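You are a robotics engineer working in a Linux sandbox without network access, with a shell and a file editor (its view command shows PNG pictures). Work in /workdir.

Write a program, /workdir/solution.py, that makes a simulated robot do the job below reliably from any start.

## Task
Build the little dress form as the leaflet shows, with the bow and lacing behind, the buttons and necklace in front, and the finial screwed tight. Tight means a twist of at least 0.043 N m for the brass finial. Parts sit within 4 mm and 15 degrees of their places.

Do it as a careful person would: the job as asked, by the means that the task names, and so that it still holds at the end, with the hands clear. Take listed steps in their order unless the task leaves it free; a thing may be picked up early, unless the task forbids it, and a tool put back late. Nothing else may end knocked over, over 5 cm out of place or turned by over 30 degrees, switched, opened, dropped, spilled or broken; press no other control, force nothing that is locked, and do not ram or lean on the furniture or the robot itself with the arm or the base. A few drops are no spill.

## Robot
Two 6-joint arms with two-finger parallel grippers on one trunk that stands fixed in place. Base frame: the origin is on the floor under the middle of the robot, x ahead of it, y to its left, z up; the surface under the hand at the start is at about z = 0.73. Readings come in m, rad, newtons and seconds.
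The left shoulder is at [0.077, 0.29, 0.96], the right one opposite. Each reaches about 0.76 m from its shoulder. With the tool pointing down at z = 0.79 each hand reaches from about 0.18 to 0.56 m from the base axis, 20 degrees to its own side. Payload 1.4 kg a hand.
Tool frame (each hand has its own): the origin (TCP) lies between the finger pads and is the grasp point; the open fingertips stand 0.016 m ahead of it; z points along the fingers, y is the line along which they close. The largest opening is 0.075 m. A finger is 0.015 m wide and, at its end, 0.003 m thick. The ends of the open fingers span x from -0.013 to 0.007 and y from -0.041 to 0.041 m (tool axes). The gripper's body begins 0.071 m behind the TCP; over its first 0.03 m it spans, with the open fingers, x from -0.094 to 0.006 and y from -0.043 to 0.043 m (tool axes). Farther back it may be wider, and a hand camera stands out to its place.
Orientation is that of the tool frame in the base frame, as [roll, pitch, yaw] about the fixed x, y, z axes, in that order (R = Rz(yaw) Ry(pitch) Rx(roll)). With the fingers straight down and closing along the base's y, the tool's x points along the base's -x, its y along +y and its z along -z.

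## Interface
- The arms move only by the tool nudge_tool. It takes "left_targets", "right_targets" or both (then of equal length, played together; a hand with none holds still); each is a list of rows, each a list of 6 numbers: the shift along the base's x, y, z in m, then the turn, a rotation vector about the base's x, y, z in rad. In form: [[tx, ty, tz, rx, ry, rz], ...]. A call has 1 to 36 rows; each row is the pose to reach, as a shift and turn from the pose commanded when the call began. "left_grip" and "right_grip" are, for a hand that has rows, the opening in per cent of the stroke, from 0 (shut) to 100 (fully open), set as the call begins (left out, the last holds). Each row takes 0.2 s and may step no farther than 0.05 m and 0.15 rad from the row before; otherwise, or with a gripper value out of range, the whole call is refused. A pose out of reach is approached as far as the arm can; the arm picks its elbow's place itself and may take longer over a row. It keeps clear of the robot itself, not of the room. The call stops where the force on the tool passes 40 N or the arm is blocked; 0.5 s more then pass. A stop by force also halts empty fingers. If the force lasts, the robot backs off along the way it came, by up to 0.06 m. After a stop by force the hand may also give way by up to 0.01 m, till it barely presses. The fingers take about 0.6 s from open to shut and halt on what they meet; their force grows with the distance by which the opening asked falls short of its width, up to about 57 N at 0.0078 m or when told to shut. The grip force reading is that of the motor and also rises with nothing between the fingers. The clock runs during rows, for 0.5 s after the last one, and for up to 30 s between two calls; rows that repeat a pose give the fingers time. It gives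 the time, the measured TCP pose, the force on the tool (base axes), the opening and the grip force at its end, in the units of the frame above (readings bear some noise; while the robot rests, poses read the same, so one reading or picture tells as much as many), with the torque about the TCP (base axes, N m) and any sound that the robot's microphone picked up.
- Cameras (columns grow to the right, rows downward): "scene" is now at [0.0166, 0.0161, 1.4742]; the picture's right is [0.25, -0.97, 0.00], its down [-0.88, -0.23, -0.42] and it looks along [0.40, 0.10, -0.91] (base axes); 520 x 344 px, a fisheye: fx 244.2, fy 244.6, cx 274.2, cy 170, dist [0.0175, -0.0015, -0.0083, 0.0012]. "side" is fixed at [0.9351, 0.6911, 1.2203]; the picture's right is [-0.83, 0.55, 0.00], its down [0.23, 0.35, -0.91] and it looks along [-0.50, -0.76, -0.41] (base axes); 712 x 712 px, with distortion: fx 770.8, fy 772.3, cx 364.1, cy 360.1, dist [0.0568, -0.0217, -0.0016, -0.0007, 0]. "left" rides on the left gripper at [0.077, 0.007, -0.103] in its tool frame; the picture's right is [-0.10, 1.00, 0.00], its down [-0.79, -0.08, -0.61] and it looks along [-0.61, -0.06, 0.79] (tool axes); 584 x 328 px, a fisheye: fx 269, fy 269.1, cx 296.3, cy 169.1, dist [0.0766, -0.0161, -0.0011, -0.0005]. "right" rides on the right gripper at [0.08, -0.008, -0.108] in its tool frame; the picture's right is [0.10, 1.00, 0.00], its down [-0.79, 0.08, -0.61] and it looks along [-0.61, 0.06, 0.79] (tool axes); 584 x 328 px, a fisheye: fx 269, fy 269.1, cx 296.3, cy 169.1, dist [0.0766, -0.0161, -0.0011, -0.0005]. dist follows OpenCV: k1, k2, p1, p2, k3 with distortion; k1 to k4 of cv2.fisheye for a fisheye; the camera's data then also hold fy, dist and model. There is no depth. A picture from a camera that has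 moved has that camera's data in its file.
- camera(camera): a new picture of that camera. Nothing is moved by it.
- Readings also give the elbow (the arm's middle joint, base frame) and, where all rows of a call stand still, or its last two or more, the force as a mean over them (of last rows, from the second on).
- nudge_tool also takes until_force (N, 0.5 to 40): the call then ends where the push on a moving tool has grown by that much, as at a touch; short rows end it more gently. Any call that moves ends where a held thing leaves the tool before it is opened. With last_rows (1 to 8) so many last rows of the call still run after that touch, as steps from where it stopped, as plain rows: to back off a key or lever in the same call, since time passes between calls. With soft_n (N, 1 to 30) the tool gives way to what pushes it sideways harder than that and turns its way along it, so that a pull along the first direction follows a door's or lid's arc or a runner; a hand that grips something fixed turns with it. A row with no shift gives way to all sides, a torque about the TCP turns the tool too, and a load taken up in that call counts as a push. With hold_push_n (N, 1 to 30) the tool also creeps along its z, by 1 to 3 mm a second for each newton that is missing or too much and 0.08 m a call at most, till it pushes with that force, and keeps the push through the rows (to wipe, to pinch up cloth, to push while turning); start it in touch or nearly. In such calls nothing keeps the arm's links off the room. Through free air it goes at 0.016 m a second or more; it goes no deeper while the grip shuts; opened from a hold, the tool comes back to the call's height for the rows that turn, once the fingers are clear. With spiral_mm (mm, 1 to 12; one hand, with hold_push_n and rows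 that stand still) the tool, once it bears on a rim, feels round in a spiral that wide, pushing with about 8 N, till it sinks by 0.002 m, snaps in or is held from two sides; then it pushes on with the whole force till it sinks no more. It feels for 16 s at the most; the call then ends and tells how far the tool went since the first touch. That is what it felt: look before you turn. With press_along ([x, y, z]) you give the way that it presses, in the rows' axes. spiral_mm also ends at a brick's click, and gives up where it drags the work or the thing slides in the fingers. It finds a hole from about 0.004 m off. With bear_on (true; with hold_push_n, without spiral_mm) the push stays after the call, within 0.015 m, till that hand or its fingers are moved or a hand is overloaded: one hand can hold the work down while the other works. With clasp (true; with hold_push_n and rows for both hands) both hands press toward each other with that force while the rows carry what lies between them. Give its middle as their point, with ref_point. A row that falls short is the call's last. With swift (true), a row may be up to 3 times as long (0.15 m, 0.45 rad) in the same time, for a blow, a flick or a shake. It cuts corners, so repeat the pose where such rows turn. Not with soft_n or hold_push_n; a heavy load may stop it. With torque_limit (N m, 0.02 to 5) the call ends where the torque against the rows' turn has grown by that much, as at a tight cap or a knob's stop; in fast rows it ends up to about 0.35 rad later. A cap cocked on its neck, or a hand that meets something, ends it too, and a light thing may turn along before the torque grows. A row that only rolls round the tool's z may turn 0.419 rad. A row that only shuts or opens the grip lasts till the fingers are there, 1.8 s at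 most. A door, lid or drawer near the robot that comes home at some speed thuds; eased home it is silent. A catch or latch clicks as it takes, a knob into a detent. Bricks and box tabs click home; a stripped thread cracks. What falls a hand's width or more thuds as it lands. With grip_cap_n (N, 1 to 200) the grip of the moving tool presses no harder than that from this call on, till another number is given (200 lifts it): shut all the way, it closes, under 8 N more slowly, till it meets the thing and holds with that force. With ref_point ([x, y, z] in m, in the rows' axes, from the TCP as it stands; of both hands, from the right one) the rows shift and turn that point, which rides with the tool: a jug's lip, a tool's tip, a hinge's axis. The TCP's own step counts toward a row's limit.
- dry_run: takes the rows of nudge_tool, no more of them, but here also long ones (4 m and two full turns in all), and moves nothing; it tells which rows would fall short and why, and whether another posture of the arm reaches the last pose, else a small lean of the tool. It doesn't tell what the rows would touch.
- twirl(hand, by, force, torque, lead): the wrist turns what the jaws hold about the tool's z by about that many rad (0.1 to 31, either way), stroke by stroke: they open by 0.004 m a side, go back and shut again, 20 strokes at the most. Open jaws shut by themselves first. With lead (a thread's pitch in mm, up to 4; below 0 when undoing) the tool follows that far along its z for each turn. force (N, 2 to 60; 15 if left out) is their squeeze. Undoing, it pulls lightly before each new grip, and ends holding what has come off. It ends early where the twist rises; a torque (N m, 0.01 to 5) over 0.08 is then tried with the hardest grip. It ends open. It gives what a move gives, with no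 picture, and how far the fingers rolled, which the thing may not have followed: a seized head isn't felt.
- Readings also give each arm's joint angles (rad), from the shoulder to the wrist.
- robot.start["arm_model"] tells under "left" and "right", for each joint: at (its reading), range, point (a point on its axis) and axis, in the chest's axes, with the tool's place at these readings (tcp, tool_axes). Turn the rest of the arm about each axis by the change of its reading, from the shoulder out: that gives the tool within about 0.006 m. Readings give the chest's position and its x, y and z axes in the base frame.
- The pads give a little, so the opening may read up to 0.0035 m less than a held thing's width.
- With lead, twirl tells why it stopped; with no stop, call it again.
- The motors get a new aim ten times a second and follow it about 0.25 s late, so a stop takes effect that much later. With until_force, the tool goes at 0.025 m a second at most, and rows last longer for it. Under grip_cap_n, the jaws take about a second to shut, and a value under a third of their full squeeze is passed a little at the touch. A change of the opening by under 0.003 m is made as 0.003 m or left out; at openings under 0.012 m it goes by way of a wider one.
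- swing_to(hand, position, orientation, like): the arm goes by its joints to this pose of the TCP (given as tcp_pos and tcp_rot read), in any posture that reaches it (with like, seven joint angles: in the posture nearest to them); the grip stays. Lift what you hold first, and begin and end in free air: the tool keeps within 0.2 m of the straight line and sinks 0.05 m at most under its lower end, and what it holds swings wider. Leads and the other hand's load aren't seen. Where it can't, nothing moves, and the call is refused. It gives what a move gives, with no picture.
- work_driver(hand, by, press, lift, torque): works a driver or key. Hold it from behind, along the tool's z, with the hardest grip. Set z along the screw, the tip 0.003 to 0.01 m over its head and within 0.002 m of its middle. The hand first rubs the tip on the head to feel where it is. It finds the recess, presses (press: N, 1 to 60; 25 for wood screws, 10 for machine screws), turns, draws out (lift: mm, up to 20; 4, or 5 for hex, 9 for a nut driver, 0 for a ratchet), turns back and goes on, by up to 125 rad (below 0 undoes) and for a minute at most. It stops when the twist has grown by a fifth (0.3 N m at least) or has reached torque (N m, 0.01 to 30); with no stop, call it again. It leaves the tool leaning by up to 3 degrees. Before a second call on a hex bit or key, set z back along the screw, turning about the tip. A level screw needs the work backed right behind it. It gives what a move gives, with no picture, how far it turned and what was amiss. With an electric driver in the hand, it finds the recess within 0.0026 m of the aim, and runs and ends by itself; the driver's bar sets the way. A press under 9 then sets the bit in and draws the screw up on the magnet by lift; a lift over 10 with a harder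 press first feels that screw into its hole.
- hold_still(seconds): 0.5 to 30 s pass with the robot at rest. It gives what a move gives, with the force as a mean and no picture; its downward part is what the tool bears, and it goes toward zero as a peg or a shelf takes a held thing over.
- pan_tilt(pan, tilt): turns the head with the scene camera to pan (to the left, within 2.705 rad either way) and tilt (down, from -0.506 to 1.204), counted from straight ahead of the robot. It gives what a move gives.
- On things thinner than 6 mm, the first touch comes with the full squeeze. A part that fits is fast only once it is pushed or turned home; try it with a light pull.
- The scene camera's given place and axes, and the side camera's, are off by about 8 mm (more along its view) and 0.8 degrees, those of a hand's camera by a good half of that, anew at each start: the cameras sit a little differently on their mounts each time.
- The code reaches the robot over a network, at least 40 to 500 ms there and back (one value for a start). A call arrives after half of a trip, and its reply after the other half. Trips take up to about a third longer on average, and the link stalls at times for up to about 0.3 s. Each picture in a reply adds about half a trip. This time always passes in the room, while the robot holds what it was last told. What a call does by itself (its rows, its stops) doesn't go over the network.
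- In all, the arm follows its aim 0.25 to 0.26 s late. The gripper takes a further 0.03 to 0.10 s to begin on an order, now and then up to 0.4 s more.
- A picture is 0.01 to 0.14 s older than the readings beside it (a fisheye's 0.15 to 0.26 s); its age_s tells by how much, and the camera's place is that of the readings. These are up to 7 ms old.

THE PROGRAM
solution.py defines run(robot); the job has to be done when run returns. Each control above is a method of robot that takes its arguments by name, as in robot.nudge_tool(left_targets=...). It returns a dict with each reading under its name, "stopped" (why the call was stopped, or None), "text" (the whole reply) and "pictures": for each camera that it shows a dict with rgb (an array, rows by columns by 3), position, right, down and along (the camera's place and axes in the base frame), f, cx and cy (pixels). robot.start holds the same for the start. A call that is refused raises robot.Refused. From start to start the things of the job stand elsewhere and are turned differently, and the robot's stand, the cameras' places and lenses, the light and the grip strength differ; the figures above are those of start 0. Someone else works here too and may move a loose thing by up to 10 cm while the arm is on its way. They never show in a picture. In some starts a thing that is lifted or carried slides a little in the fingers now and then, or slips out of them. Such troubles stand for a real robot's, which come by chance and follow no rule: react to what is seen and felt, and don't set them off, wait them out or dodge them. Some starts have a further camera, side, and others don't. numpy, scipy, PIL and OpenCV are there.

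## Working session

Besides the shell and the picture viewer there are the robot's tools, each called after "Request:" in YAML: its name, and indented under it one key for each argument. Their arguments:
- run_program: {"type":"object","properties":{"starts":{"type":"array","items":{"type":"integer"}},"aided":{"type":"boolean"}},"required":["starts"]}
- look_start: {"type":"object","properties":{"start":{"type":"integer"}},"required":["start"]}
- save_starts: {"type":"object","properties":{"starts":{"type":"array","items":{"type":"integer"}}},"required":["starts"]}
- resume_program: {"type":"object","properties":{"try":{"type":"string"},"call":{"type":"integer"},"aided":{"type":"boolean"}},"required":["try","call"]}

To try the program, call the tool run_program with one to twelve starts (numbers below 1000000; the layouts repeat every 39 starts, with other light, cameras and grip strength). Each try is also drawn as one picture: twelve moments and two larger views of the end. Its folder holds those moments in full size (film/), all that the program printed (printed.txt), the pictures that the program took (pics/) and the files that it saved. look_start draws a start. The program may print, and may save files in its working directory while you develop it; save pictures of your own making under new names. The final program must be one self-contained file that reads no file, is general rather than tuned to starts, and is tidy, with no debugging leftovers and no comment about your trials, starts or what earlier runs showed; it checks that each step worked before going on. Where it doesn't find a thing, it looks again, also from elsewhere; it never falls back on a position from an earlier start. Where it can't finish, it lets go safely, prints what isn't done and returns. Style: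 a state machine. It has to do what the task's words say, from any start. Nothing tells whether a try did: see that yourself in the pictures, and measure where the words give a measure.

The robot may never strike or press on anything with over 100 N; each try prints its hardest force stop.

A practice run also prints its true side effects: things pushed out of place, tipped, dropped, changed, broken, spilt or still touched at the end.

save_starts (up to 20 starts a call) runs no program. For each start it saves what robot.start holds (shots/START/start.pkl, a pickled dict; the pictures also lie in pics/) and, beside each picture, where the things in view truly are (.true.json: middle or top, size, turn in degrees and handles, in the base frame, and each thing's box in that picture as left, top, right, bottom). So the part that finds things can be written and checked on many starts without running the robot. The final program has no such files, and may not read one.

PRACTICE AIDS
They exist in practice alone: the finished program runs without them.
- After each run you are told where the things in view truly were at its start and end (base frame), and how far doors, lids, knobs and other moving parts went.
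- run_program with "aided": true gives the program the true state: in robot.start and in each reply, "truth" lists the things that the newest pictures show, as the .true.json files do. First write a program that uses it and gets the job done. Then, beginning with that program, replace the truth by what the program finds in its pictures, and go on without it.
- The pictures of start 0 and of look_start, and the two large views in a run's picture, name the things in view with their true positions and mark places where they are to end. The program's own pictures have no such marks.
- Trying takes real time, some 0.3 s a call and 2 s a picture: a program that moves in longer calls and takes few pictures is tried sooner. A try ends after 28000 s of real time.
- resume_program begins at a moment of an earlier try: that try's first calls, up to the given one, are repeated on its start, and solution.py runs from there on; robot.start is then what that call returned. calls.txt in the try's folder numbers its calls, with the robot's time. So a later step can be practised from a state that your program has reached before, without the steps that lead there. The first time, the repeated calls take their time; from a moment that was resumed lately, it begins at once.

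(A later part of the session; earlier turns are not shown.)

```bash
cd /workdir && wc -l src/*.py dev/* && cat src/88_finial.py
```

```text
   112 src/10_geometry.py
   118 src/20_kinematics.py
   132 src/30_shapes.py
    34 src/32_tables.py
    38 src/34_parts.py
   163 src/40_belief.py
   368 src/50_vision.py
   236 src/55_search.py
   169 src/60_room.py
   143 src/70_rig.py
    83 src/75_views.py
   237 src/80_plans.py
   299 src/85_handling.py
   178 src/88_finial.py
   179 src/90_builder.py
     4 dev/both.sh
     4 dev/build.sh
     5 dev/ed.py
    47 dev/fitfinger.py
   114 dev/fitshape.py
    13 dev/logged.py
     4 dev/resume.sh
    12 dev/t_arm.py
    21 dev/t_arm2.py
    24 dev/t_bias.py
    28 dev/t_box.py
     9 dev/t_busy.py
     7 dev/t_cal.py
    19 dev/t_creep.py
     9 dev/t_crop.py
    22 dev/t_find.py
    13 dev/t_head.py
    27 dev/t_kin.py
    11 dev/t_lay.py
     9 dev/t_ortho.py
    33 dev/t_plan.py
    13 dev/t_track.py
    11 dev/t_track2.py
   109 dev/util.py
    66 dev/x_full.py
    13 dev/x_survey.py
  3136 total
# ---------------------------------------------------------------------------------------
# Screwing the finial on.  The form is a torsion spring: every square joint turns freely
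# through its play and then gives in step with the twist, so its wind-up is the gauge.
# ---------------------------------------------------------------------------------------

PITCH = 1 * MM
JOINTS = ORDER[1:-1]
# The wind-up of one joint: at the end of its play, and under about 0.1 N m.
PLAY, TIGHT = 5.5 * DEG, 9.0 * DEG
CAREFUL_TURN = 35 * DEG
# Ever smaller turns to and fro leave neighbouring joints at opposite ends of their play.
SETTLING_TURNS = PLAY * np.array([14, -10, 6, -2])


class Sweep:
    """An arc on which a tilted hand goes round the finial; angle 0 is its anticlockwise end."""

    def __init__(self, rig, hand=None):
        """Plans the easiest arc, or the one that begins where this hand holds the finial."""
        self.rig, self.belief, self.eyes = rig, rig.belief, None
        belief, steps = rig.belief, SWEEP_STEPS["finial"]
        self.span = (steps - 1) * ROUND_STEP
        if hand:
            self.hand = hand
            self.grasp = invert(shift(belief.place("finial")[:3, 3])) @ belief.place(hand)
            return
        options = []
        for hand in SIDE:
            grasps = like_turns("finial")[:, None] @ GRASPS["finial"]
            ease = ease_of(work_room(belief, hand, "finial"), self.axis() @ grasps)
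            ease = np.min([np.roll(ease, k, 0) for k in range(steps)], 0)
            options.append((ease.max(), hand, grasps.reshape(-1, 4, 4)[ease.argmax()]))
        ease, self.hand, self.grasp = max(options, key=lambda option: option[0])
        if ease == 0:
            raise Setback("the finial is out of reach")

    def axis(self, straight=True):
        """Where the finial would be if the form stood straight, or else where it is."""
        place = self.belief.place("finial")[:3, 3]
        return shift(np.r_[self.belief.place("foot")[:2, 3], place[2]] if straight else place)

    def tool(self, angle, straight=True):
        return self.axis(straight) @ spin(angle) @ self.grasp

    def arc(self, start, end, straight=True):
        return self.tool(np.linspace(start, end, 2 + int(abs(end - start) / (6 * DEG)))[1:], straight)

    def watch(self):
        """Brings the other hand to where it sees the whole form and is clear of the arc."""
        points = carry(self.belief.place("foot"), np.outer([0.05, 0.14, 0.225], UP))
        clear_of = self.belief.solve(self.hand, self.tool(np.linspace(0, -self.span, 5)))
        if not watch(self.rig, OTHER[self.hand], points,
                     lambda rays: 1 / (1 + ((rays[:, 2] - 0.35) / 0.3) ** 2), clear_of):
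            raise Setback("there is no place to watch the form from")

    def come(self, angle):
        """Brings the open hand from anywhere to the finial."""
        rig, hand = self.rig, self.hand
        make_way(rig, hand, self.tool(angle))
        rig.travel(hand, self.belief.solve(hand, raised(self.tool(angle), LIFT)), OPENING["finial"])
        self.watch()
        for height in (0.016, 0.0):
            look_at(rig, "finial", list(SIDE))
            rig.glide(hand, raised(self.tool(angle, False), height))

    def take(self, angle):
        rig, hand = self.rig, self.hand
        for _ in range(3):
            look_at(rig, "finial", [hand])
            if length(miss_of(self.belief, hand, self.tool(angle, False))) < 1.3 * MM:
                break
            rig.glide(hand, self.tool(angle, False), speed=0.003)
        rig.grip(hand, 0.0)
        if not holds(rig, hand, "finial"):
            raise Setback("the fingers missed the finial")

    def turn(self, *angles):
        """Turns the held finial through some angles, the first being the present one."""
        self.rig.glide(self.hand, *np.concatenate([self.arc(*pair) for pair in zip(angles, angles[1:])]),
                       speed=0.04)
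        loosen_form(self.belief, 1.5)
        if not holds(self.rig, self.hand, "finial"):
            raise Setback("the finial slipped out of the fingers")

    def go_back(self, angle):
        self.rig.glide(self.hand, *self.arc(angle, 0.0, False), speed=0.04)

    def leave(self):
        self.rig.glide(self.hand, raised(self.belief.place(self.hand), LIFT))


def read_twist(rig, hand, guess):
    """How far each joint of the form is turned, found from the foot up; guess is for each."""
    belief = rig.belief
    view = rig.look(hand, skip=ORDER)
    fit_edges(belief, view, ["foot"])
    seen = {}
    for name, turned in zip(JOINTS, np.broadcast_to(guess, len(JOINTS))):
        joint = belief.value[name]
        belief.value[name] = joint @ spin(turned - yaw_of(joint))
        belief.loosen_turn(name, 0.0 if name == "neck" else 3 * DEG)
        seen |= fit_edges(belief, view, [name])
    view.seen = seen | fit_edges(belief, view, ["neck", "finial"])
    if sum(is_seen(name, [view]) for name in CAGES) < 2:
        raise Setback("the hoops can't be made out")
    return np.array([yaw_of(belief.value[name]) for name in JOINTS])


def wind_up(twist):
    """The clockwise turn of one joint, from those between the hoops, which show best."""
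    return -np.average(twist[:4], weights=(1, 1, 4, 4))


def start_thread(rig, hand):
    """Sets the held finial on the stud and gives it a first turn."""
    belief = rig.belief
    line_up(rig, hand)
    lower(rig, hand, THREAD_LENGTH - 0.7 * MM)
    sweep = Sweep(rig, hand)
    belief.put("finial", shift((HEIGHT["neck"] + THREAD_LENGTH) * UP), sigmas(0.3, 0.5, 0.5, 0), "neck")
    sweep.watch()
    return sweep


def thread_left(belief):
    return belief.value["finial"][2, 3] - HEIGHT["neck"]


def stroke(sweep):
    """One clockwise stroke of the held finial, which is then let go; tells if it is tight."""
    rig, belief, eye = sweep.rig, sweep.belief, OTHER[sweep.hand]
    angle, wound = 0.0, PLAY
    careful = thread_left(belief) < 1.8 * MM
    while angle > -sweep.span + 3 * DEG and wound < TIGHT:
        step = min(CAREFUL_TURN, (TIGHT + 0.8 * DEG - wound) * len(JOINTS) * 1.2) if careful else sweep.span
        step = min(step, sweep.span + angle)
        sunk = min(PITCH * step / (2 * np.pi), max(thread_left(belief), 0))
        belief.value["finial"] = raised(belief.value["finial"], -sunk)
        sweep.turn(angle, angle - step)
        angle -= step
        if careful:
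            wound = wind_up(read_twist(rig, eye, -wound))
    if wound > PLAY + 0.5 * DEG:
        back = min((wound - PLAY) * len(JOINTS), -angle)
        sweep.turn(angle, angle + back)
        angle += back
    let_go(rig, sweep.hand, "finial")
    belief.loosen("finial", sigmas(0.1, 0.15, 0.2, 0))
    sweep.go_back(angle)
    read_twist(rig, eye, -PLAY)
    return wound >= TIGHT


def settle(sweep, twist):
    """Takes the twist and the bend out of the form, by its finial."""
    angles = np.r_[0, np.cumsum(SETTLING_TURNS)] - PLAY * len(JOINTS)
    angles = np.r_[twist, angles] if twist > angles[0] + 10 * DEG else angles
    angles = angles - (angles.max() + angles.min() + sweep.span) / 2
    sweep.come(angles[0])
    sweep.take(angles[0])
    sweep.turn(*angles)
    let_go(sweep.rig, sweep.hand, "finial")
    sweep.leave()


def faults_of(belief):
    """What is still amiss with the form, in words."""
    faults, height = [], 0.0
    for name in ORDER[1:]:
        height += HEIGHT[below(name)]
        frame = invert(belief.place("foot")) @ belief.place(name)
        if length(frame[:3, 3] - height * UP) > 2.5 * MM or lean_of(frame) > 5 * DEG:
            faults.append(f"the {name} is out of line")
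        if name not in ROUND and abs(yaw_of(frame)) > 10 * DEG:
            faults.append(f"the {name} is turned by {yaw_of(frame) / DEG:.0f} degrees")
    return faults
```

```bash
cd /workdir && cat src/90_builder.py
```

```text
# ---------------------------------------------------------------------------------------
# The state machine.
# ---------------------------------------------------------------------------------------

MOST_SETBACKS, MOST_STEPS = 20, 160


class Builder:
    """Each state takes one step, checks it and returns the next state; None ends the job."""

    def __init__(self, robot):
        self.robot, self.rig = robot, Rig(robot)
        self.belief = self.rig.belief
        self.move = self.sweep = self.setback = None
        self.last_places = []
        self.tight, self.settlings, self.setbacks = False, 0, 0

    def run(self):
        state = self.find_board
        for _ in range(MOST_STEPS):
            try:
                state = state()
            except Setback as setback:
                print(f"Setback: {setback}.")
                self.setback, self.setbacks = setback, self.setbacks + 1
                state = self.recover if self.setbacks <= MOST_SETBACKS else None
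            if state is None:
                break
        self.finish()

    def find_board(self):
        rig, belief = self.rig, self.belief
        for pan, tilt in ((-0.15, 1.0), (0.25, 1.1), (-0.4, 0.85)):
            self.robot.pan_tilt(pan=pan, tilt=tilt)
            if find_board(belief, rig.picture("scene")) or "board" in belief.value:
                for hand in SIDE:
                    rig.park(hand)
                    rig.grip(hand, STROKE)
                if find_board(belief, rig.picture("scene")):
                    return self.survey
        print("The board can't be found.")
        return None

    def survey(self):
        """Looks over the whole board, which also shows the arms' errors."""
        views = survey(self.rig, work_top(self.belief, 0.03), 10)
        if calibrate(self.belief, views) < SUPPORT_NEEDED:
            return self.find_board
        self.take_in(views)
        return self.decide

    def take_in(self, views):
        belief, had_foot = self.belief, "foot" in self.belief.value
        Search(belief, views).find()
        for view in views:
            track(belief, view)
        if "foot" in belief.value and not had_foot:
            foot = belief.value["foot"]
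            belief.value["foot"] = foot @ spin(wrap(yaw_of(foot), np.pi / 2) - yaw_of(foot))

    def search(self):
        """Looks for missing parts where they were last, and then everywhere."""
        if not self.last_places:
            return self.survey
        points = work_top(self.belief, 0.02)
        points = points[length((points - self.last_places.pop())[:, :2]) < 0.13]
        self.take_in(survey(self.rig, points, 4))
        return self.decide

    def decide(self):
        belief = self.belief
        if len(belief.parts()) < len(ORDER):
            return self.search
        if any(belief.held(hand) for hand in SIDE):
            return self.put_aside
        if is_built(belief, "finial"):
            return self.inspect if self.tight else self.take_finial
        self.move = next_move(belief, self.rig.random)
        if self.move is None:
            raise Setback("no hand can fetch the next part")
        return self.fetch

    def fetch(self):
        pick(self.rig, self.move)
        return self.fit if self.move.spot is None else self.stage

    def stage(self):
        put_down(self.rig, self.move.hand, self.move.spot)
        return self.decide

    def put_aside(self):
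        """Frees a hand of a part that can't go on the way it is held."""
        belief = self.belief
        hand = next(hand for hand in SIDE if belief.held(hand))
        name = belief.held(hand)
        spots = free_spots(belief, name, 300, self.rig.random)
        ease = ease_of(work_room(belief, hand, name), spots @ invert(belief.value[name]))
        if not ease.any():
            raise Setback(f"there is no place for the {name}")
        put_down(self.rig, hand, spots[np.argmax(ease * (0.1 + onward_ease(belief, name, spots)))])
        return self.decide

    def fit(self):
        hand, name = self.move.hand, self.move.name
        if name == "neck":
            show_socket(self.rig, hand)
        if not turn_for_seat(self.belief, hand, name):
            return self.put_aside
        if name == "finial":
            self.sweep = start_thread(self.rig, hand)
            return self.screw
        fit(self.rig, hand)
        return self.decide

    def take_finial(self):
        self.sweep = Sweep(self.rig)
        self.sweep.come(0.0)
        self.sweep.take(0.0)
        return self.screw

    def screw(self):
        self.tight = stroke(self.sweep)
        if self.tight:
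            self.sweep.leave()
            return self.inspect
        self.sweep.take(0.0)
        return self.screw

    def inspect(self):
        """Looks whether the form stands straight and untwisted."""
        self.sweep = Sweep(self.rig)
        self.sweep.watch()
        guess = [yaw_of(self.belief.value[name]) for name in JOINTS]
        read_twist(self.rig, OTHER[self.sweep.hand], guess)
        return self.straighten if faults_of(self.belief) and self.settlings < 3 else None

    def straighten(self):
        belief = self.belief
        self.settlings += 1
        settle(self.sweep, yaw_of(invert(belief.place("foot")) @ belief.place("neck")))
        read_twist(self.rig, OTHER[self.sweep.hand], PLAY * np.array([-1, 1, 1, -1, -1, 1, 1, -1]))
        return self.inspect

    def recover(self):
        """Gets the hands clear after a setback and drops what is no longer known."""
        rig, belief = self.rig, self.belief
        lost = [self.setback.name] if isinstance(self.setback, Lost) else []
        for hand in SIDE:
            name = belief.held(hand)
            if name and not holds(rig, hand, name):
                lost.append(name)
            if (not name or name in lost) and rig.width(hand) < OPENING["foot"] - 4 * MM:
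                rig.grip(hand, OPENING["finial"])
            above = raised(belief.place(hand), LIFT)
            room = Room(belief, hand, other=False)
            if room.gaps(belief.joints(hand)) < TRAVEL_GAP and room.fits(above, 0.0)[1] > -1:
                rig.glide(hand, above)
        for name in set(lost):
            self.last_places.append(belief.place(name)[:3, 3])
            for each in ORDER[ORDER.index(name):] if is_built(belief, name) else [name]:
                if each == name or belief.parent.get(each) in ORDER:
                    belief.forget(each)
        return self.decide

    def finish(self):
        """Takes the hands clear and says what isn't done."""
        belief = self.belief
        for hand in SIDE if "board" in belief.value else ():
            try:
                self.rig.park(hand)
            except Setback as setback:
                print(f"Setback: {setback}.")
        undone = [f"the {name} isn't fitted" for name in ORDER[1:] if not is_built(belief, name)]
        undone = undone or faults_of(belief) + ["the finial isn't tight"] * (not self.tight)
        print("Not done: " + "; ".join(undone) + "." if undone else "The dress form is built.")


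def run(robot):
    Builder(robot).run()
```

```bash
cd /workdir && cat src/85_handling.py
```

```text
# ---------------------------------------------------------------------------------------
# Picking a part up, putting it down, and fitting it on the form.
# ---------------------------------------------------------------------------------------

# Turns of a part that make it look much the same from afar.
LOOK_ALIKES = {name: [spin(np.pi)] for name in FACED} | {
    "column": [spin(-30 * DEG), spin(30 * DEG)], "finial": [shift(HEIGHT["finial"] * UP) @ spin(np.pi, (1, 0, 0))]}
SEATED = sigmas(0.4, 0.15, 0.4, 30)
THREAD_LENGTH = 6 * MM


class Lost(Setback):
    """A part isn't where it was thought to be."""

    def __init__(self, name):
        super().__init__(f"the {name} isn't where it was expected")
        self.name = name


def is_seen(name, views):
    return any(name in view.seen and view.seen[name].support > 0.6 for view in views)


def least_support(name, views):
    """How well the least sure of the views that should show a part bears its pose out."""
    return min((view.seen[name].support for view in views if name in view.seen and view.seen[name].points > 14),
               default=1.0)


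def allow_slide(belief, name, factor):
    belief.loosen(name, factor * np.array([MM, 0, MM, 0.3 * DEG, 2.5 * DEG, 0.3 * DEG]), GRIP_POINT)


def loosen_form(belief, factor=1.0):
    """Allows for the built parts having shifted within their play."""
    for name in built(belief):
        belief.loosen(name, factor * (sigmas(0.2, 0, 0, 0.3) if name == "foot" else sigmas(0.1, 0, 0.15, 0.7)))


def fit_again(belief, name, views):
    """Fits a part anew with more doubt if a view doesn't bear it out; keeps what fits better."""
    before = least_support(name, views)
    if before > 0.6:
        return
    trial, names = belief.copy(), [name]
    if belief.parent[name] in SIDE:
        allow_slide(trial, name, 4)
    elif belief.parent[name] in ORDER:
        loosen_form(trial, 6)
        names = built(belief)
    else:
        trial.loosen(name, sigmas(5, 0, 0, 0 if name == "neck" else 8))
    again = [copy.copy(view) for view in views]
    for view in again:
        view.seen = view.seen | fit_edges(trial, view, names)
    if least_support(name, again) > max(before + 0.15, 0.7):
        belief.restore(trial)
        views[:] = again


def confirm(belief, name, views):
    """Makes sure that at least one of some views shows a part, and that all agree with the loads."""
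    for each in dict.fromkeys([name, *filter(None, (belief.held(view.hand) for view in views))]):
        fit_again(belief, each, views)
    if not is_seen(name, views):
        raise Lost(name)
    return views


def look_at(rig, name, eyes):
    return confirm(rig.belief, name, [rig.look(hand) for hand in eyes])


def reconsider(belief, name, view):
    """Takes another pose for a loose part if a close view bears it out clearly better."""
    if name not in view.seen:
        return False
    best, least = None, max(view.seen[name].closeness + 0.08, 0.45)
    for turn in [np.eye(4)] + LOOK_ALIKES.get(name, []):
        trial = belief.copy()
        trial.put(name, belief.value[name] @ turn, sigmas(2.5, 1.5, 6, 0 if name == "neck" else 8), "board")
        seen = fit_edges(trial, view, [name])
        if name in seen and seen[name].closeness > least:
            best, least = trial, seen[name].closeness
    if best:
        belief.restore(best)
    return best is not None


def raised(frame, height):
    return shift(height * UP) @ frame


def miss_of(belief, hand, tool):
    """By how much the grip point is off where it would be at a tool pose."""
    return carry(belief.place(hand), GRIP_POINT) - carry(tool, GRIP_POINT)


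def make_way(rig, hand, tool):
    """Parks the other arm unless it is well clear of this one working at a tool pose."""
    belief = rig.belief
    own = placed_balls(belief, hand, belief.solve(hand, raised(tool, LIFT / 2)))
    if not (ball_gap(own[:, :3], placed_balls(belief, OTHER[hand])) - own[:, 3]).min() > 0.07:
        rig.park(OTHER[hand])


def close_on(rig, hand, hold):
    rig.grip(hand, 0.0)
    if not 0.85 * hold.width - 2.5 * MM < rig.width(hand) < 1.25 * hold.width:
        raise Setback(f"the fingers missed the {hold.name}")


def let_go(rig, hand, hold):
    rig.grip(hand, hold.opening)
    if rig.width(hand) < hold.opening - 4 * MM:
        rig.grip(hand, hold.opening)


def pick(rig, move):
    """Takes a part and lifts it."""
    belief, name, hand = rig.belief, move.hold.name, move.hand

    def tool():
        return belief.place(name) @ move.turn @ move.grasp

    make_way(rig, hand, tool())
    rig.travel(hand, belief.solve(hand, raised(tool(), LIFT)), move.hold.opening)
    belief.loosen(name, sigmas(1.5, 0, 0, 3))
    for height in (0.014, 0.0):
        view = rig.look(hand)
        if reconsider(belief, name, view):
            raise Setback(f"the {name} lies otherwise than was thought")
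        confirm(belief, name, [view])
        if not work_room(belief, hand, move.hold).fits(tool(), 0.02)[1] > WORK_GAP - 2 * MM:
            raise Setback(f"the {name} needs another grasp")
        rig.glide(hand, raised(tool(), height))
    for _ in range(3):
        look_at(rig, name, [hand])
        if length(miss_of(belief, hand, tool())) < 1.2 * MM:
            break
        rig.glide(hand, tool())
    close_on(rig, hand, move.hold)
    askew = wrap(yaw_of(move.turn), np.pi / 2) / 2 if is_by_peg(move.hold) else 0.0
    belief.put(name, invert(move.grasp) @ spin(-askew), np.zeros(6), hand)
    belief.loosen(name, np.array([1.2 * MM, 0.3 * MM, 1.2 * MM, 0.7 * DEG, 2 * DEG, 0.7 * DEG]), GRIP_POINT)
    belief.loosen_turn(name, abs(askew))
    rig.glide(hand, raised(belief.place(hand), LIFT), speed=0.012)
    check_load(rig, hand, [hand])


def check_load(rig, hand, eyes):
    """Finds out how the held part sits in the fingers, where it may have slid."""
    belief, name = rig.belief, rig.belief.held(hand)
    if not rig.holds(hand):
        raise Lost(name)
    allow_slide(belief, name, 1.5)
    views = [rig.look(eye) for eye in eyes]
    fit_again(belief, name, views)
    if not is_seen(name, views):
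        raise Setback(f"the {name} has slid in the fingers")


def put_down(rig, move):
    """Sets the held part on the board, at the move's spot."""
    belief, name, hand = rig.belief, move.hold.name, move.hand
    spot = invert(belief.place("board")) @ move.spot

    def tool():
        return belief.place("board") @ spot @ invert(belief.value[name])

    make_way(rig, hand, tool())
    rig.travel(hand, belief.solve(hand, raised(tool(), LIFT)))
    check_load(rig, hand, [hand])
    rig.glide(hand, raised(tool(), 8 * MM), speed=0.012)
    rig.look(hand)
    rig.glide(hand, raised(tool(), 0.3 * MM), speed=0.004)
    let_go(rig, hand, move.hold)
    if is_lying(spot):
        belief.put(name, spot, sigmas(3, 0.5, 2, 8), "board")
    else:
        rest = shift(spot[:3, 3] * (1, 1, 0)) @ spin(yaw_of(spot))
        belief.put(name, rest, sigmas(1.5 + 10 * lean_of(spot), 0.2, 0.2, 0 if name in ROUND else 3), "board")
    rig.glide(hand, raised(belief.place(hand), LIFT), speed=0.012)
    look_at(rig, name, [hand])


def socket_yaw(belief, view):
    """How the square hole in the neck's underside is turned, and how clearly it shows."""
    along, way = grid(np.linspace(-0.8, 0.8, 5), np.arange(4) * np.pi / 2)
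    square = carry(spin(way), np.c_[0 * way + 1, along, 0 * way][:, None])[:, 0]
    x, y = grid(*[np.arange(-10, 10, 0.4) * MM] * 2)
    places = belief.place("neck") @ shift(np.c_[x, y, 0 * x])
    reds = np.log(cv2.GaussianBlur(view.image[..., 0], (0, 0), 0.6) + 5)
    yaws, scores = np.arange(-45, 45, 1.5) * DEG, []
    view.aim(belief)
    for yaw in yaws:
        inner, outer = (sample(reds, view.pixels(carry(places @ spin(yaw), half * MM * square))) for half in (4, 5.9))
        scores.append(((outer - inner).mean(-1) - (outer - inner).std(-1)).max())
    return np.angle(np.sum(np.square(scores) ** 2 * np.exp(4j * yaws))) / 4, np.ptp(scores)


def show_socket(rig, hand):
    """Holds the neck's underside to the other hand's camera to learn how it is turned."""
    belief, eye = rig.belief, OTHER[hand]
    for _ in range(3):
        x, y, z, swing, tilt = rig.random.uniform(
            (0.25, -0.2, 0.85, -1.7, 1.2), (0.5, 0.2, 1.05, 0.0, 2.0), (1500, 5)).T
        tools = shift(np.c_[x, y, z]) @ tool_turn(SIDE[hand] * swing, tilt)
        rig.park(eye)
        q, gaps = Room(belief, hand).fits(tools, 0.2)
        necks = tools @ belief.value["neck"]
        wanted = unit(arm_base(SIDE[eye]) + [0.3, 0.0, 0.0] - necks[:, :3, 3])
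        rig.travel(hand, q[np.argmax(gaps.clip(None, 0.06) * (1 - dot(necks[:, :3, 2], wanted)))])
        neck = belief.place("neck")
        if watch(rig, eye, carry(neck, 6 * MM * np.array([(1, 0, -1), (-1, 0, -1), (0, 1, -1), (0, -1, -1)])),
                 lambda rays: (-rays @ neck[:3, 2]).clip(0) ** 4):
            check_load(rig, hand, [hand])
            yaw, clearness = socket_yaw(belief, rig.picture(eye))
            if clearness > 0.15:
                belief.value["neck"] = belief.value["neck"] @ spin(yaw)
                return
    raise Setback("the neck's socket can't be made out")


def turn_for_seat(belief, hand, name):
    """Of the held part's like turns, takes the one that is easiest at its seat."""
    turns = turns_by(np.pi / 2) if name == "neck" else STANDING[name].turns
    tools = seat_of(belief, name) @ turns @ invert(belief.value[name])
    ease = ease_of(work_room(belief, hand, STANDING[name]), tools)
    if name == "finial":
        ease = np.min([np.roll(ease, steps) for steps in range(SWEEP_STEPS[name])], 0)
    belief.value[name] = belief.value[name] @ invert(turns[ease.argmax()])
    return ease.max() > 0


def watch_seat(rig, hand, name):
    """The hands whose cameras see a seat, once the other one has been brought to look at it."""
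    belief, seat = rig.belief, seat_of(rig.belief, name)
    tool = seat @ invert(belief.value[name])
    points = carry(seat, np.array([(0, 0, -0.012), (0, 0, 0.0), (0, 0, 0.012 if name in ROUND else 0.035)]))

    def liking(rays):
        return (0.25 + (rays @ tool[:3, 1]) ** 2) / (1 + ((rays[:, 2] - 0.25) / 0.35) ** 2)

    clear_of = belief.solve(hand, raised(tool, 14 * MM))
    return [hand, OTHER[hand]] if watch(rig, OTHER[hand], points, liking, [clear_of]) else [hand]


def line_up(rig, hand):
    """Brings the held part just over the peg or stud that it goes on; gives the cameras in use."""
    belief, name = rig.belief, rig.belief.held(hand)
    hover = 3.5 * MM + (8 * MM if name == "finial" else PEG_RISE)

    def tool(height):
        return raised(seat_of(belief, name), height) @ invert(belief.value[name])

    make_way(rig, hand, tool(0.0))
    rig.travel(hand, belief.solve(hand, tool(LIFT)))
    eyes = watch_seat(rig, hand, name)
    check_load(rig, hand, eyes)
    for attempt in range(6):
        rig.glide(hand, tool(hover), speed=0.008 if attempt == 0 else 0.003)
        allow_slide(belief, name, 0.4)
        views = look_at(rig, below(name), eyes)
        miss = gap(raised(seat_of(belief, name), hover), belief.place(name))
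        if length(miss[:2]) < (0.7 + 0.15 * attempt) * MM and length(miss[3:]) < 2 * DEG and is_seen(name, views):
            return eyes
    raise Setback(f"the {name} can't be lined up")


def lower(rig, hand, height):
    """Lowers the held part to a height over its seat, and checks that nothing is in its way."""
    belief, name = rig.belief, rig.belief.held(hand)
    tool = raised(seat_of(belief, name), height) @ invert(belief.value[name])
    rig.glide(hand, tool, speed=0.003)
    if miss_of(belief, hand, tool)[2] > 2.5 * MM or not rig.holds(hand):
        raise Setback(f"the {name} doesn't go on")


def fit(rig, hand):
    """Puts the held part on its peg and checks that it has gone home."""
    belief, name = rig.belief, rig.belief.held(hand)
    eyes = line_up(rig, hand)
    lower(rig, hand, 6 * MM)
    lower(rig, hand, 0.7 * MM)
    let_go(rig, hand, STANDING[name])
    turn = spin(yaw_of(invert(belief.place(below(name))) @ belief.place(name)))
    home = raised(turn, HEIGHT[below(name)])
    belief.put(name, home, sigmas(0.6, 1.5, 1.5, 0 if name == "neck" else 2), below(name))
    loosen_form(belief)
    rig.glide(hand, raised(belief.place(hand), LIFT), speed=0.008)
    look_at(rig, name, eyes)
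    off = gap(home, belief.value[name])
    if off[2] > 2 * MM or length(off[3:5]) > 5 * DEG:
        belief.hand_over(name, "board")
        raise Setback(f"the {name} hasn't gone home")
    belief.pin(name, home, SEATED)
```

```bash
cd /workdir && cat src/80_plans.py
```

```text
# ---------------------------------------------------------------------------------------
# Grasps, and the choice of a move.
# ---------------------------------------------------------------------------------------

GRIP_POINT = np.array([0.0, 0.0, 11.5 * MM])
LIFT = 0.04
WORK_GAP = 4.5 * MM
ROUND = ("neck", "finial")
ROUND_STEP = 15 * DEG
# At what height a part's body is gripped, and its width there, in mm.
BODY_GRIPS = {"column": (17, 26), "hip": (10, 57), "corset": (12, 36), "bust": (20, 56),
              "neck": (11, 22.5), "finial": (8.5, 17.5)}
# Over how many round steps the hand has to be able to turn a part at its seat.
SWEEP_STEPS = {"neck": 7, "finial": 8}
EASY_ENOUGH = 0.12
# The fingers may meet a peg this much askew, at the cost of that share of ease.
SKEWS = {0: 1.0, -10 * DEG: 0.3, 10 * DEG: 0.3, -20 * DEG: 0.1, 20 * DEG: 0.1}

# A way to hold a part: the turns about its axis that make no odds, and tool poses in its frame.
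Hold = namedtuple("Hold", "name width opening turns grasps")
Move = namedtuple("Move", "ease hold hand turn grasp spot")


def turns_by(step):
    return spin(np.arange(0, 2 * np.pi - 0.01, step))


def hold_on(name, width, step, grasps):
    opening = min(width + (12 if name == "finial" else 19) * MM, STROKE)
    grasps, balls = grasps @ shift(-GRIP_POINT), hand_balls(opening)
    clear = (part_gap(name, np.eye(4), carry(grasps, balls[:, :3])) - balls[:, 3]).min(-1) > 0.5 * MM
    return Hold(name, width, opening, turns_by(2 * np.pi if name in FACED else step), grasps[clear])


def standing_hold(name):
    """From above, by the peg, or by the body of a part that has none."""
    tools = tool_turn(*grid(np.arange(4 if name in FACED else 1) * np.pi / 2, np.arange(-60, 71, 5) * DEG))
    if name in ROUND:
        height, width = MM * np.array(BODY_GRIPS[name])
        return hold_on(name, width, ROUND_STEP, shift(height * UP) @ tools)
    return hold_on(name, 2 * PEG[0] * MM, np.pi / 2, shift((HEIGHT[name] + 8.6 * MM) * UP) @ tools)


def lying_hold(name):
    """Across the body, so that the hand can stand the part up; a finial also by its ends."""
    height, width = MM * np.array(BODY_GRIPS[name])
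    tools = tool_turn(*grid([-np.pi / 2, np.pi / 2] if name in FACED else [0.0], np.arange(-120, 121, 7.5) * DEG))
    grasps = shift(height * UP) @ tools @ shift(4 * MM * (name in FACED) * UP)
    if name == "finial":
        by_ends = shift(HEIGHT[name] / 2 * UP) @ spin(np.array([-0.5, 0.5]) * np.pi, (1, 0, 0))
        grasps = np.concatenate([grasps, shift(4 * MM * UP) @ grasps[abs(grasps[:, 2, 2]) < 0.5], by_ends])
    return hold_on(name, width, ROUND_STEP, grasps)


STANDING = {name: standing_hold(name) for name in ORDER}
LYING = {name: lying_hold(name) for name in BODY_GRIPS}


def is_by_peg(hold):
    return hold is STANDING[hold.name] and hold.name not in ROUND


def below(name):
    return ORDER[ORDER.index(name) - 1]


def work_room(belief, hand, hold):
    close = [below(hold.name)] if hold.name in ROUND else []
    return Room(belief, hand, hold.opening, close, without=[hold.name], other=False)


def ease_of(room, tools):
    """From 0 (not at all) to 1: how well an arm can work at each tool pose and straight above it."""
    q, gaps = room.fits(tools, WORK_JOINT_ROOM)
    ease, free = np.zeros(gaps.shape), gaps > WORK_GAP
    tools = tools[free]
    q_above, gaps_above = room.fits(shift(LIFT * UP) @ tools, WORK_JOINT_ROOM)
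    joints = np.minimum(room.joint_room(q[free]), room.joint_room(q_above))
    tilt = np.arctan2(-tools[:, 2, 0], -tools[:, 2, 2])
    ease[free] = ((joints / 0.35).clip(0, 1) * ((gaps_above - WORK_GAP) / 0.02).clip(0, 1)
                  / (1 + ((tilt - 0.5) / 0.8) ** 2 + (tools[:, 2, 1] / 0.3) ** 2))
    return ease


def grasp_ease(belief, hand, hold, frames, wanted=True, sweep=1):
    """The ease of each wanted grasp on a part in each pose, and the turn that gives it."""
    wanted = np.broadcast_to(wanted, len(hold.grasps))
    table = np.zeros(frames.shape[:-2] + (len(hold.turns), len(wanted)))
    tools = frames[..., None, None, :, :] @ hold.turns[:, None] @ hold.grasps[wanted]
    table[..., wanted] = ease_of(work_room(belief, hand, hold), tools)
    table = ndimage.minimum_filter1d(table, sweep, axis=-2, mode="wrap")
    return table.max(-2), hold.turns[table.argmax(-2)]


def pick_ease(belief, hand, hold):
    """Like grasp_ease, for a part where it is now; a loose peg turns to fit the fingers."""
    skews = SKEWS if is_by_peg(hold) else {0: 1.0}
    askew = spin(np.array(list(skews), float))
    ease, turns = grasp_ease(belief, hand, hold, belief.place(hold.name) @ askew)
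    ease = ease * np.array(list(skews.values()))[:, None]
    best = ease.argmax(0)
    return ease.max(0), askew[best] @ turns[best, np.arange(len(best))]


def is_built(belief, name):
    return name in belief.value and belief.root(name) == "foot"


def built(belief):
    return [name for name in ORDER if is_built(belief, name)]


def seat_of(belief, name):
    """Where a part belongs: upright on the one below it, turned like that one and the foot."""
    under = belief.place(below(name))
    yaw = yaw_of(under) + np.clip(wrap(yaw_of(belief.place("foot")) - yaw_of(under)), -2 * DEG, 2 * DEG)
    return shift(carry(under, HEIGHT[below(name)] * UP)) @ spin(yaw)


def built_up_to(belief, name):
    """A copy of the belief in which it is this part's turn."""
    future = belief.copy()
    for each in ORDER[len(built(belief)):ORDER.index(name)]:
        future.put(each, shift(HEIGHT[below(each)] * UP), np.zeros(6), below(each))
    return future


def seat_ease(future, hand, name):
    return grasp_ease(future, hand, STANDING[name], seat_of(future, name), sweep=SWEEP_STEPS.get(name, 1))[0]


def beside_form(future, name):
    """Whether a part can be lifted without touching what has been built."""
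    widest = max(RADIUS[each] for each in built(future))
    away = length((carry(future.place(name), HEIGHT[name] / 2 * UP) - future.place("foot")[:3, 3])[:2])
    return away > widest + RADIUS[name] + 8 * MM or widest <= RADIUS["foot"]


def best_move(moves):
    move = max(moves, key=lambda each: each.ease, default=None)
    return move if move and move.ease > 0 else None


def direct_move(belief, name):
    """The best way to take a part straight to its seat when it is its turn, or None."""
    future, hold, moves = built_up_to(belief, name), STANDING[name], []
    if not beside_form(future, name) or is_lying(belief.place(name)):
        return None
    for hand in SIDE:
        here, turns = pick_ease(future, hand, hold)
        ease = here * seat_ease(future, hand, name)
        best = ease.argmax()
        moves.append(Move(ease[best], hold, hand, turns[best], hold.grasps[best], None))
    return best_move(moves)


def free_spots(belief, name, count, random):
    """Upright poses on the board, within reach and with room round them, turned at random."""
    half = BAIZE_HALF - RADIUS[name] - 5 * MM
    x, y, yaw = random.uniform(np.r_[-half, 0], np.r_[half, 2 * np.pi], (12 * count, 3)).T
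    spots = belief.place("board") @ shift(np.c_[x, y, 0 * x]) @ spin(yaw)
    places = spots[:, :3, 3]
    free = np.min([length((places - arm_base(side))[:, :2]) for side in SIDE.values()], 0) < 0.62
    for other in belief.parts():
        if other != name:
            size = RADIUS["large hoop"] + 0.015 if other == "foot" else RADIUS[other]
            free &= length((places - belief.place(other)[:3, 3])[:, :2]) > size + RADIUS[name] + 0.02
    return spots[free][:count]


def leaning_poses(name):
    """Poses on the edge of its underside from which a part drops upright when it is let go."""
    depth = SHAPES[name].rows[0, 2]
    leans = np.arctan2(2 * depth, HEIGHT[name]) * np.array([-0.55, -0.28, 0, 0.28, 0.55])
    frames = spin(leans, (1, 0, 0))
    return shift(np.outer(-carry(frames, SHAPES[name].edges[:, :3])[..., 2].min(-1), UP)) @ frames


def onward_ease(belief, name, spots):
    """How easily a part could be taken to its seat from each of some spots."""
    future, ease = built_up_to(belief, name), np.zeros(len(spots))
    for hand in SIDE:
        seat = seat_ease(future, hand, name)
        there = grasp_ease(future, hand, STANDING[name], spots, seat > 0.5 * seat.max())[0]
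        ease = np.maximum(ease, (there * seat).max(-1))
    return ease


def moves_to(belief, hold, spots):
    """For each spot, the best move that takes a part there."""
    moves = [[] for _ in spots]
    for hand in SIDE:
        here, turns = pick_ease(belief, hand, hold)
        there, spot_turns = grasp_ease(belief, hand, hold, spots, here > 0)
        ease = here * there
        for i, best in enumerate(ease.argmax(-1)):
            moves[i].append(Move(ease[i, best], hold, hand, turns[best], hold.grasps[best],
                                 spots[i] @ spot_turns[i, best]))
    return [max(pair, key=lambda move: move.ease) for pair in moves]


def staging_move(belief, name, random, detour=True):
    """The best way to put a part where it can be taken to its seat from, or else halfway there."""
    lying = is_lying(belief.place(name))
    hold = (LYING if lying else STANDING)[name]
    count = 100 if len(hold.turns) > 4 else 600
    spots = free_spots(belief, name, count * (1 + 2 * (lying and name in FACED)), random)
    onward = onward_ease(belief, name, spots)
    spots, onward = spots[onward > 2 * EASY_ENOUGH], onward[onward > 2 * EASY_ENOUGH]
    if lying:
        spots = spots @ random.choice(leaning_poses(name), len(spots))
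    move = best_move(each._replace(ease=each.ease * later)
                     for each, later in zip(moves_to(belief, hold, spots), onward))
    if move or not detour:
        return move
    spots = free_spots(belief, name, count, random)
    if lying:
        spots = spots @ random.choice(LYING_POSES[name], len(spots))
    for move in sorted(moves_to(belief, hold, spots), key=lambda each: -each.ease)[:6]:
        later = belief.copy()
        later.put(name, move.spot, np.zeros(6))
        if move.ease > 0 and staging_move(later, name, random, False):
            return move
    return None


def next_move(belief, random):
    """Puts awkward parts right while the form is still low, and else fetches the next one."""
    for name in reversed(ORDER[len(built(belief)):]):
        direct = direct_move(belief, name)
        if not direct or direct.ease < EASY_ENOUGH:
            staged = staging_move(belief, name, random)
            if staged and not (direct and direct.ease > 0.7 * staged.ease):
                return staged
    return direct
```

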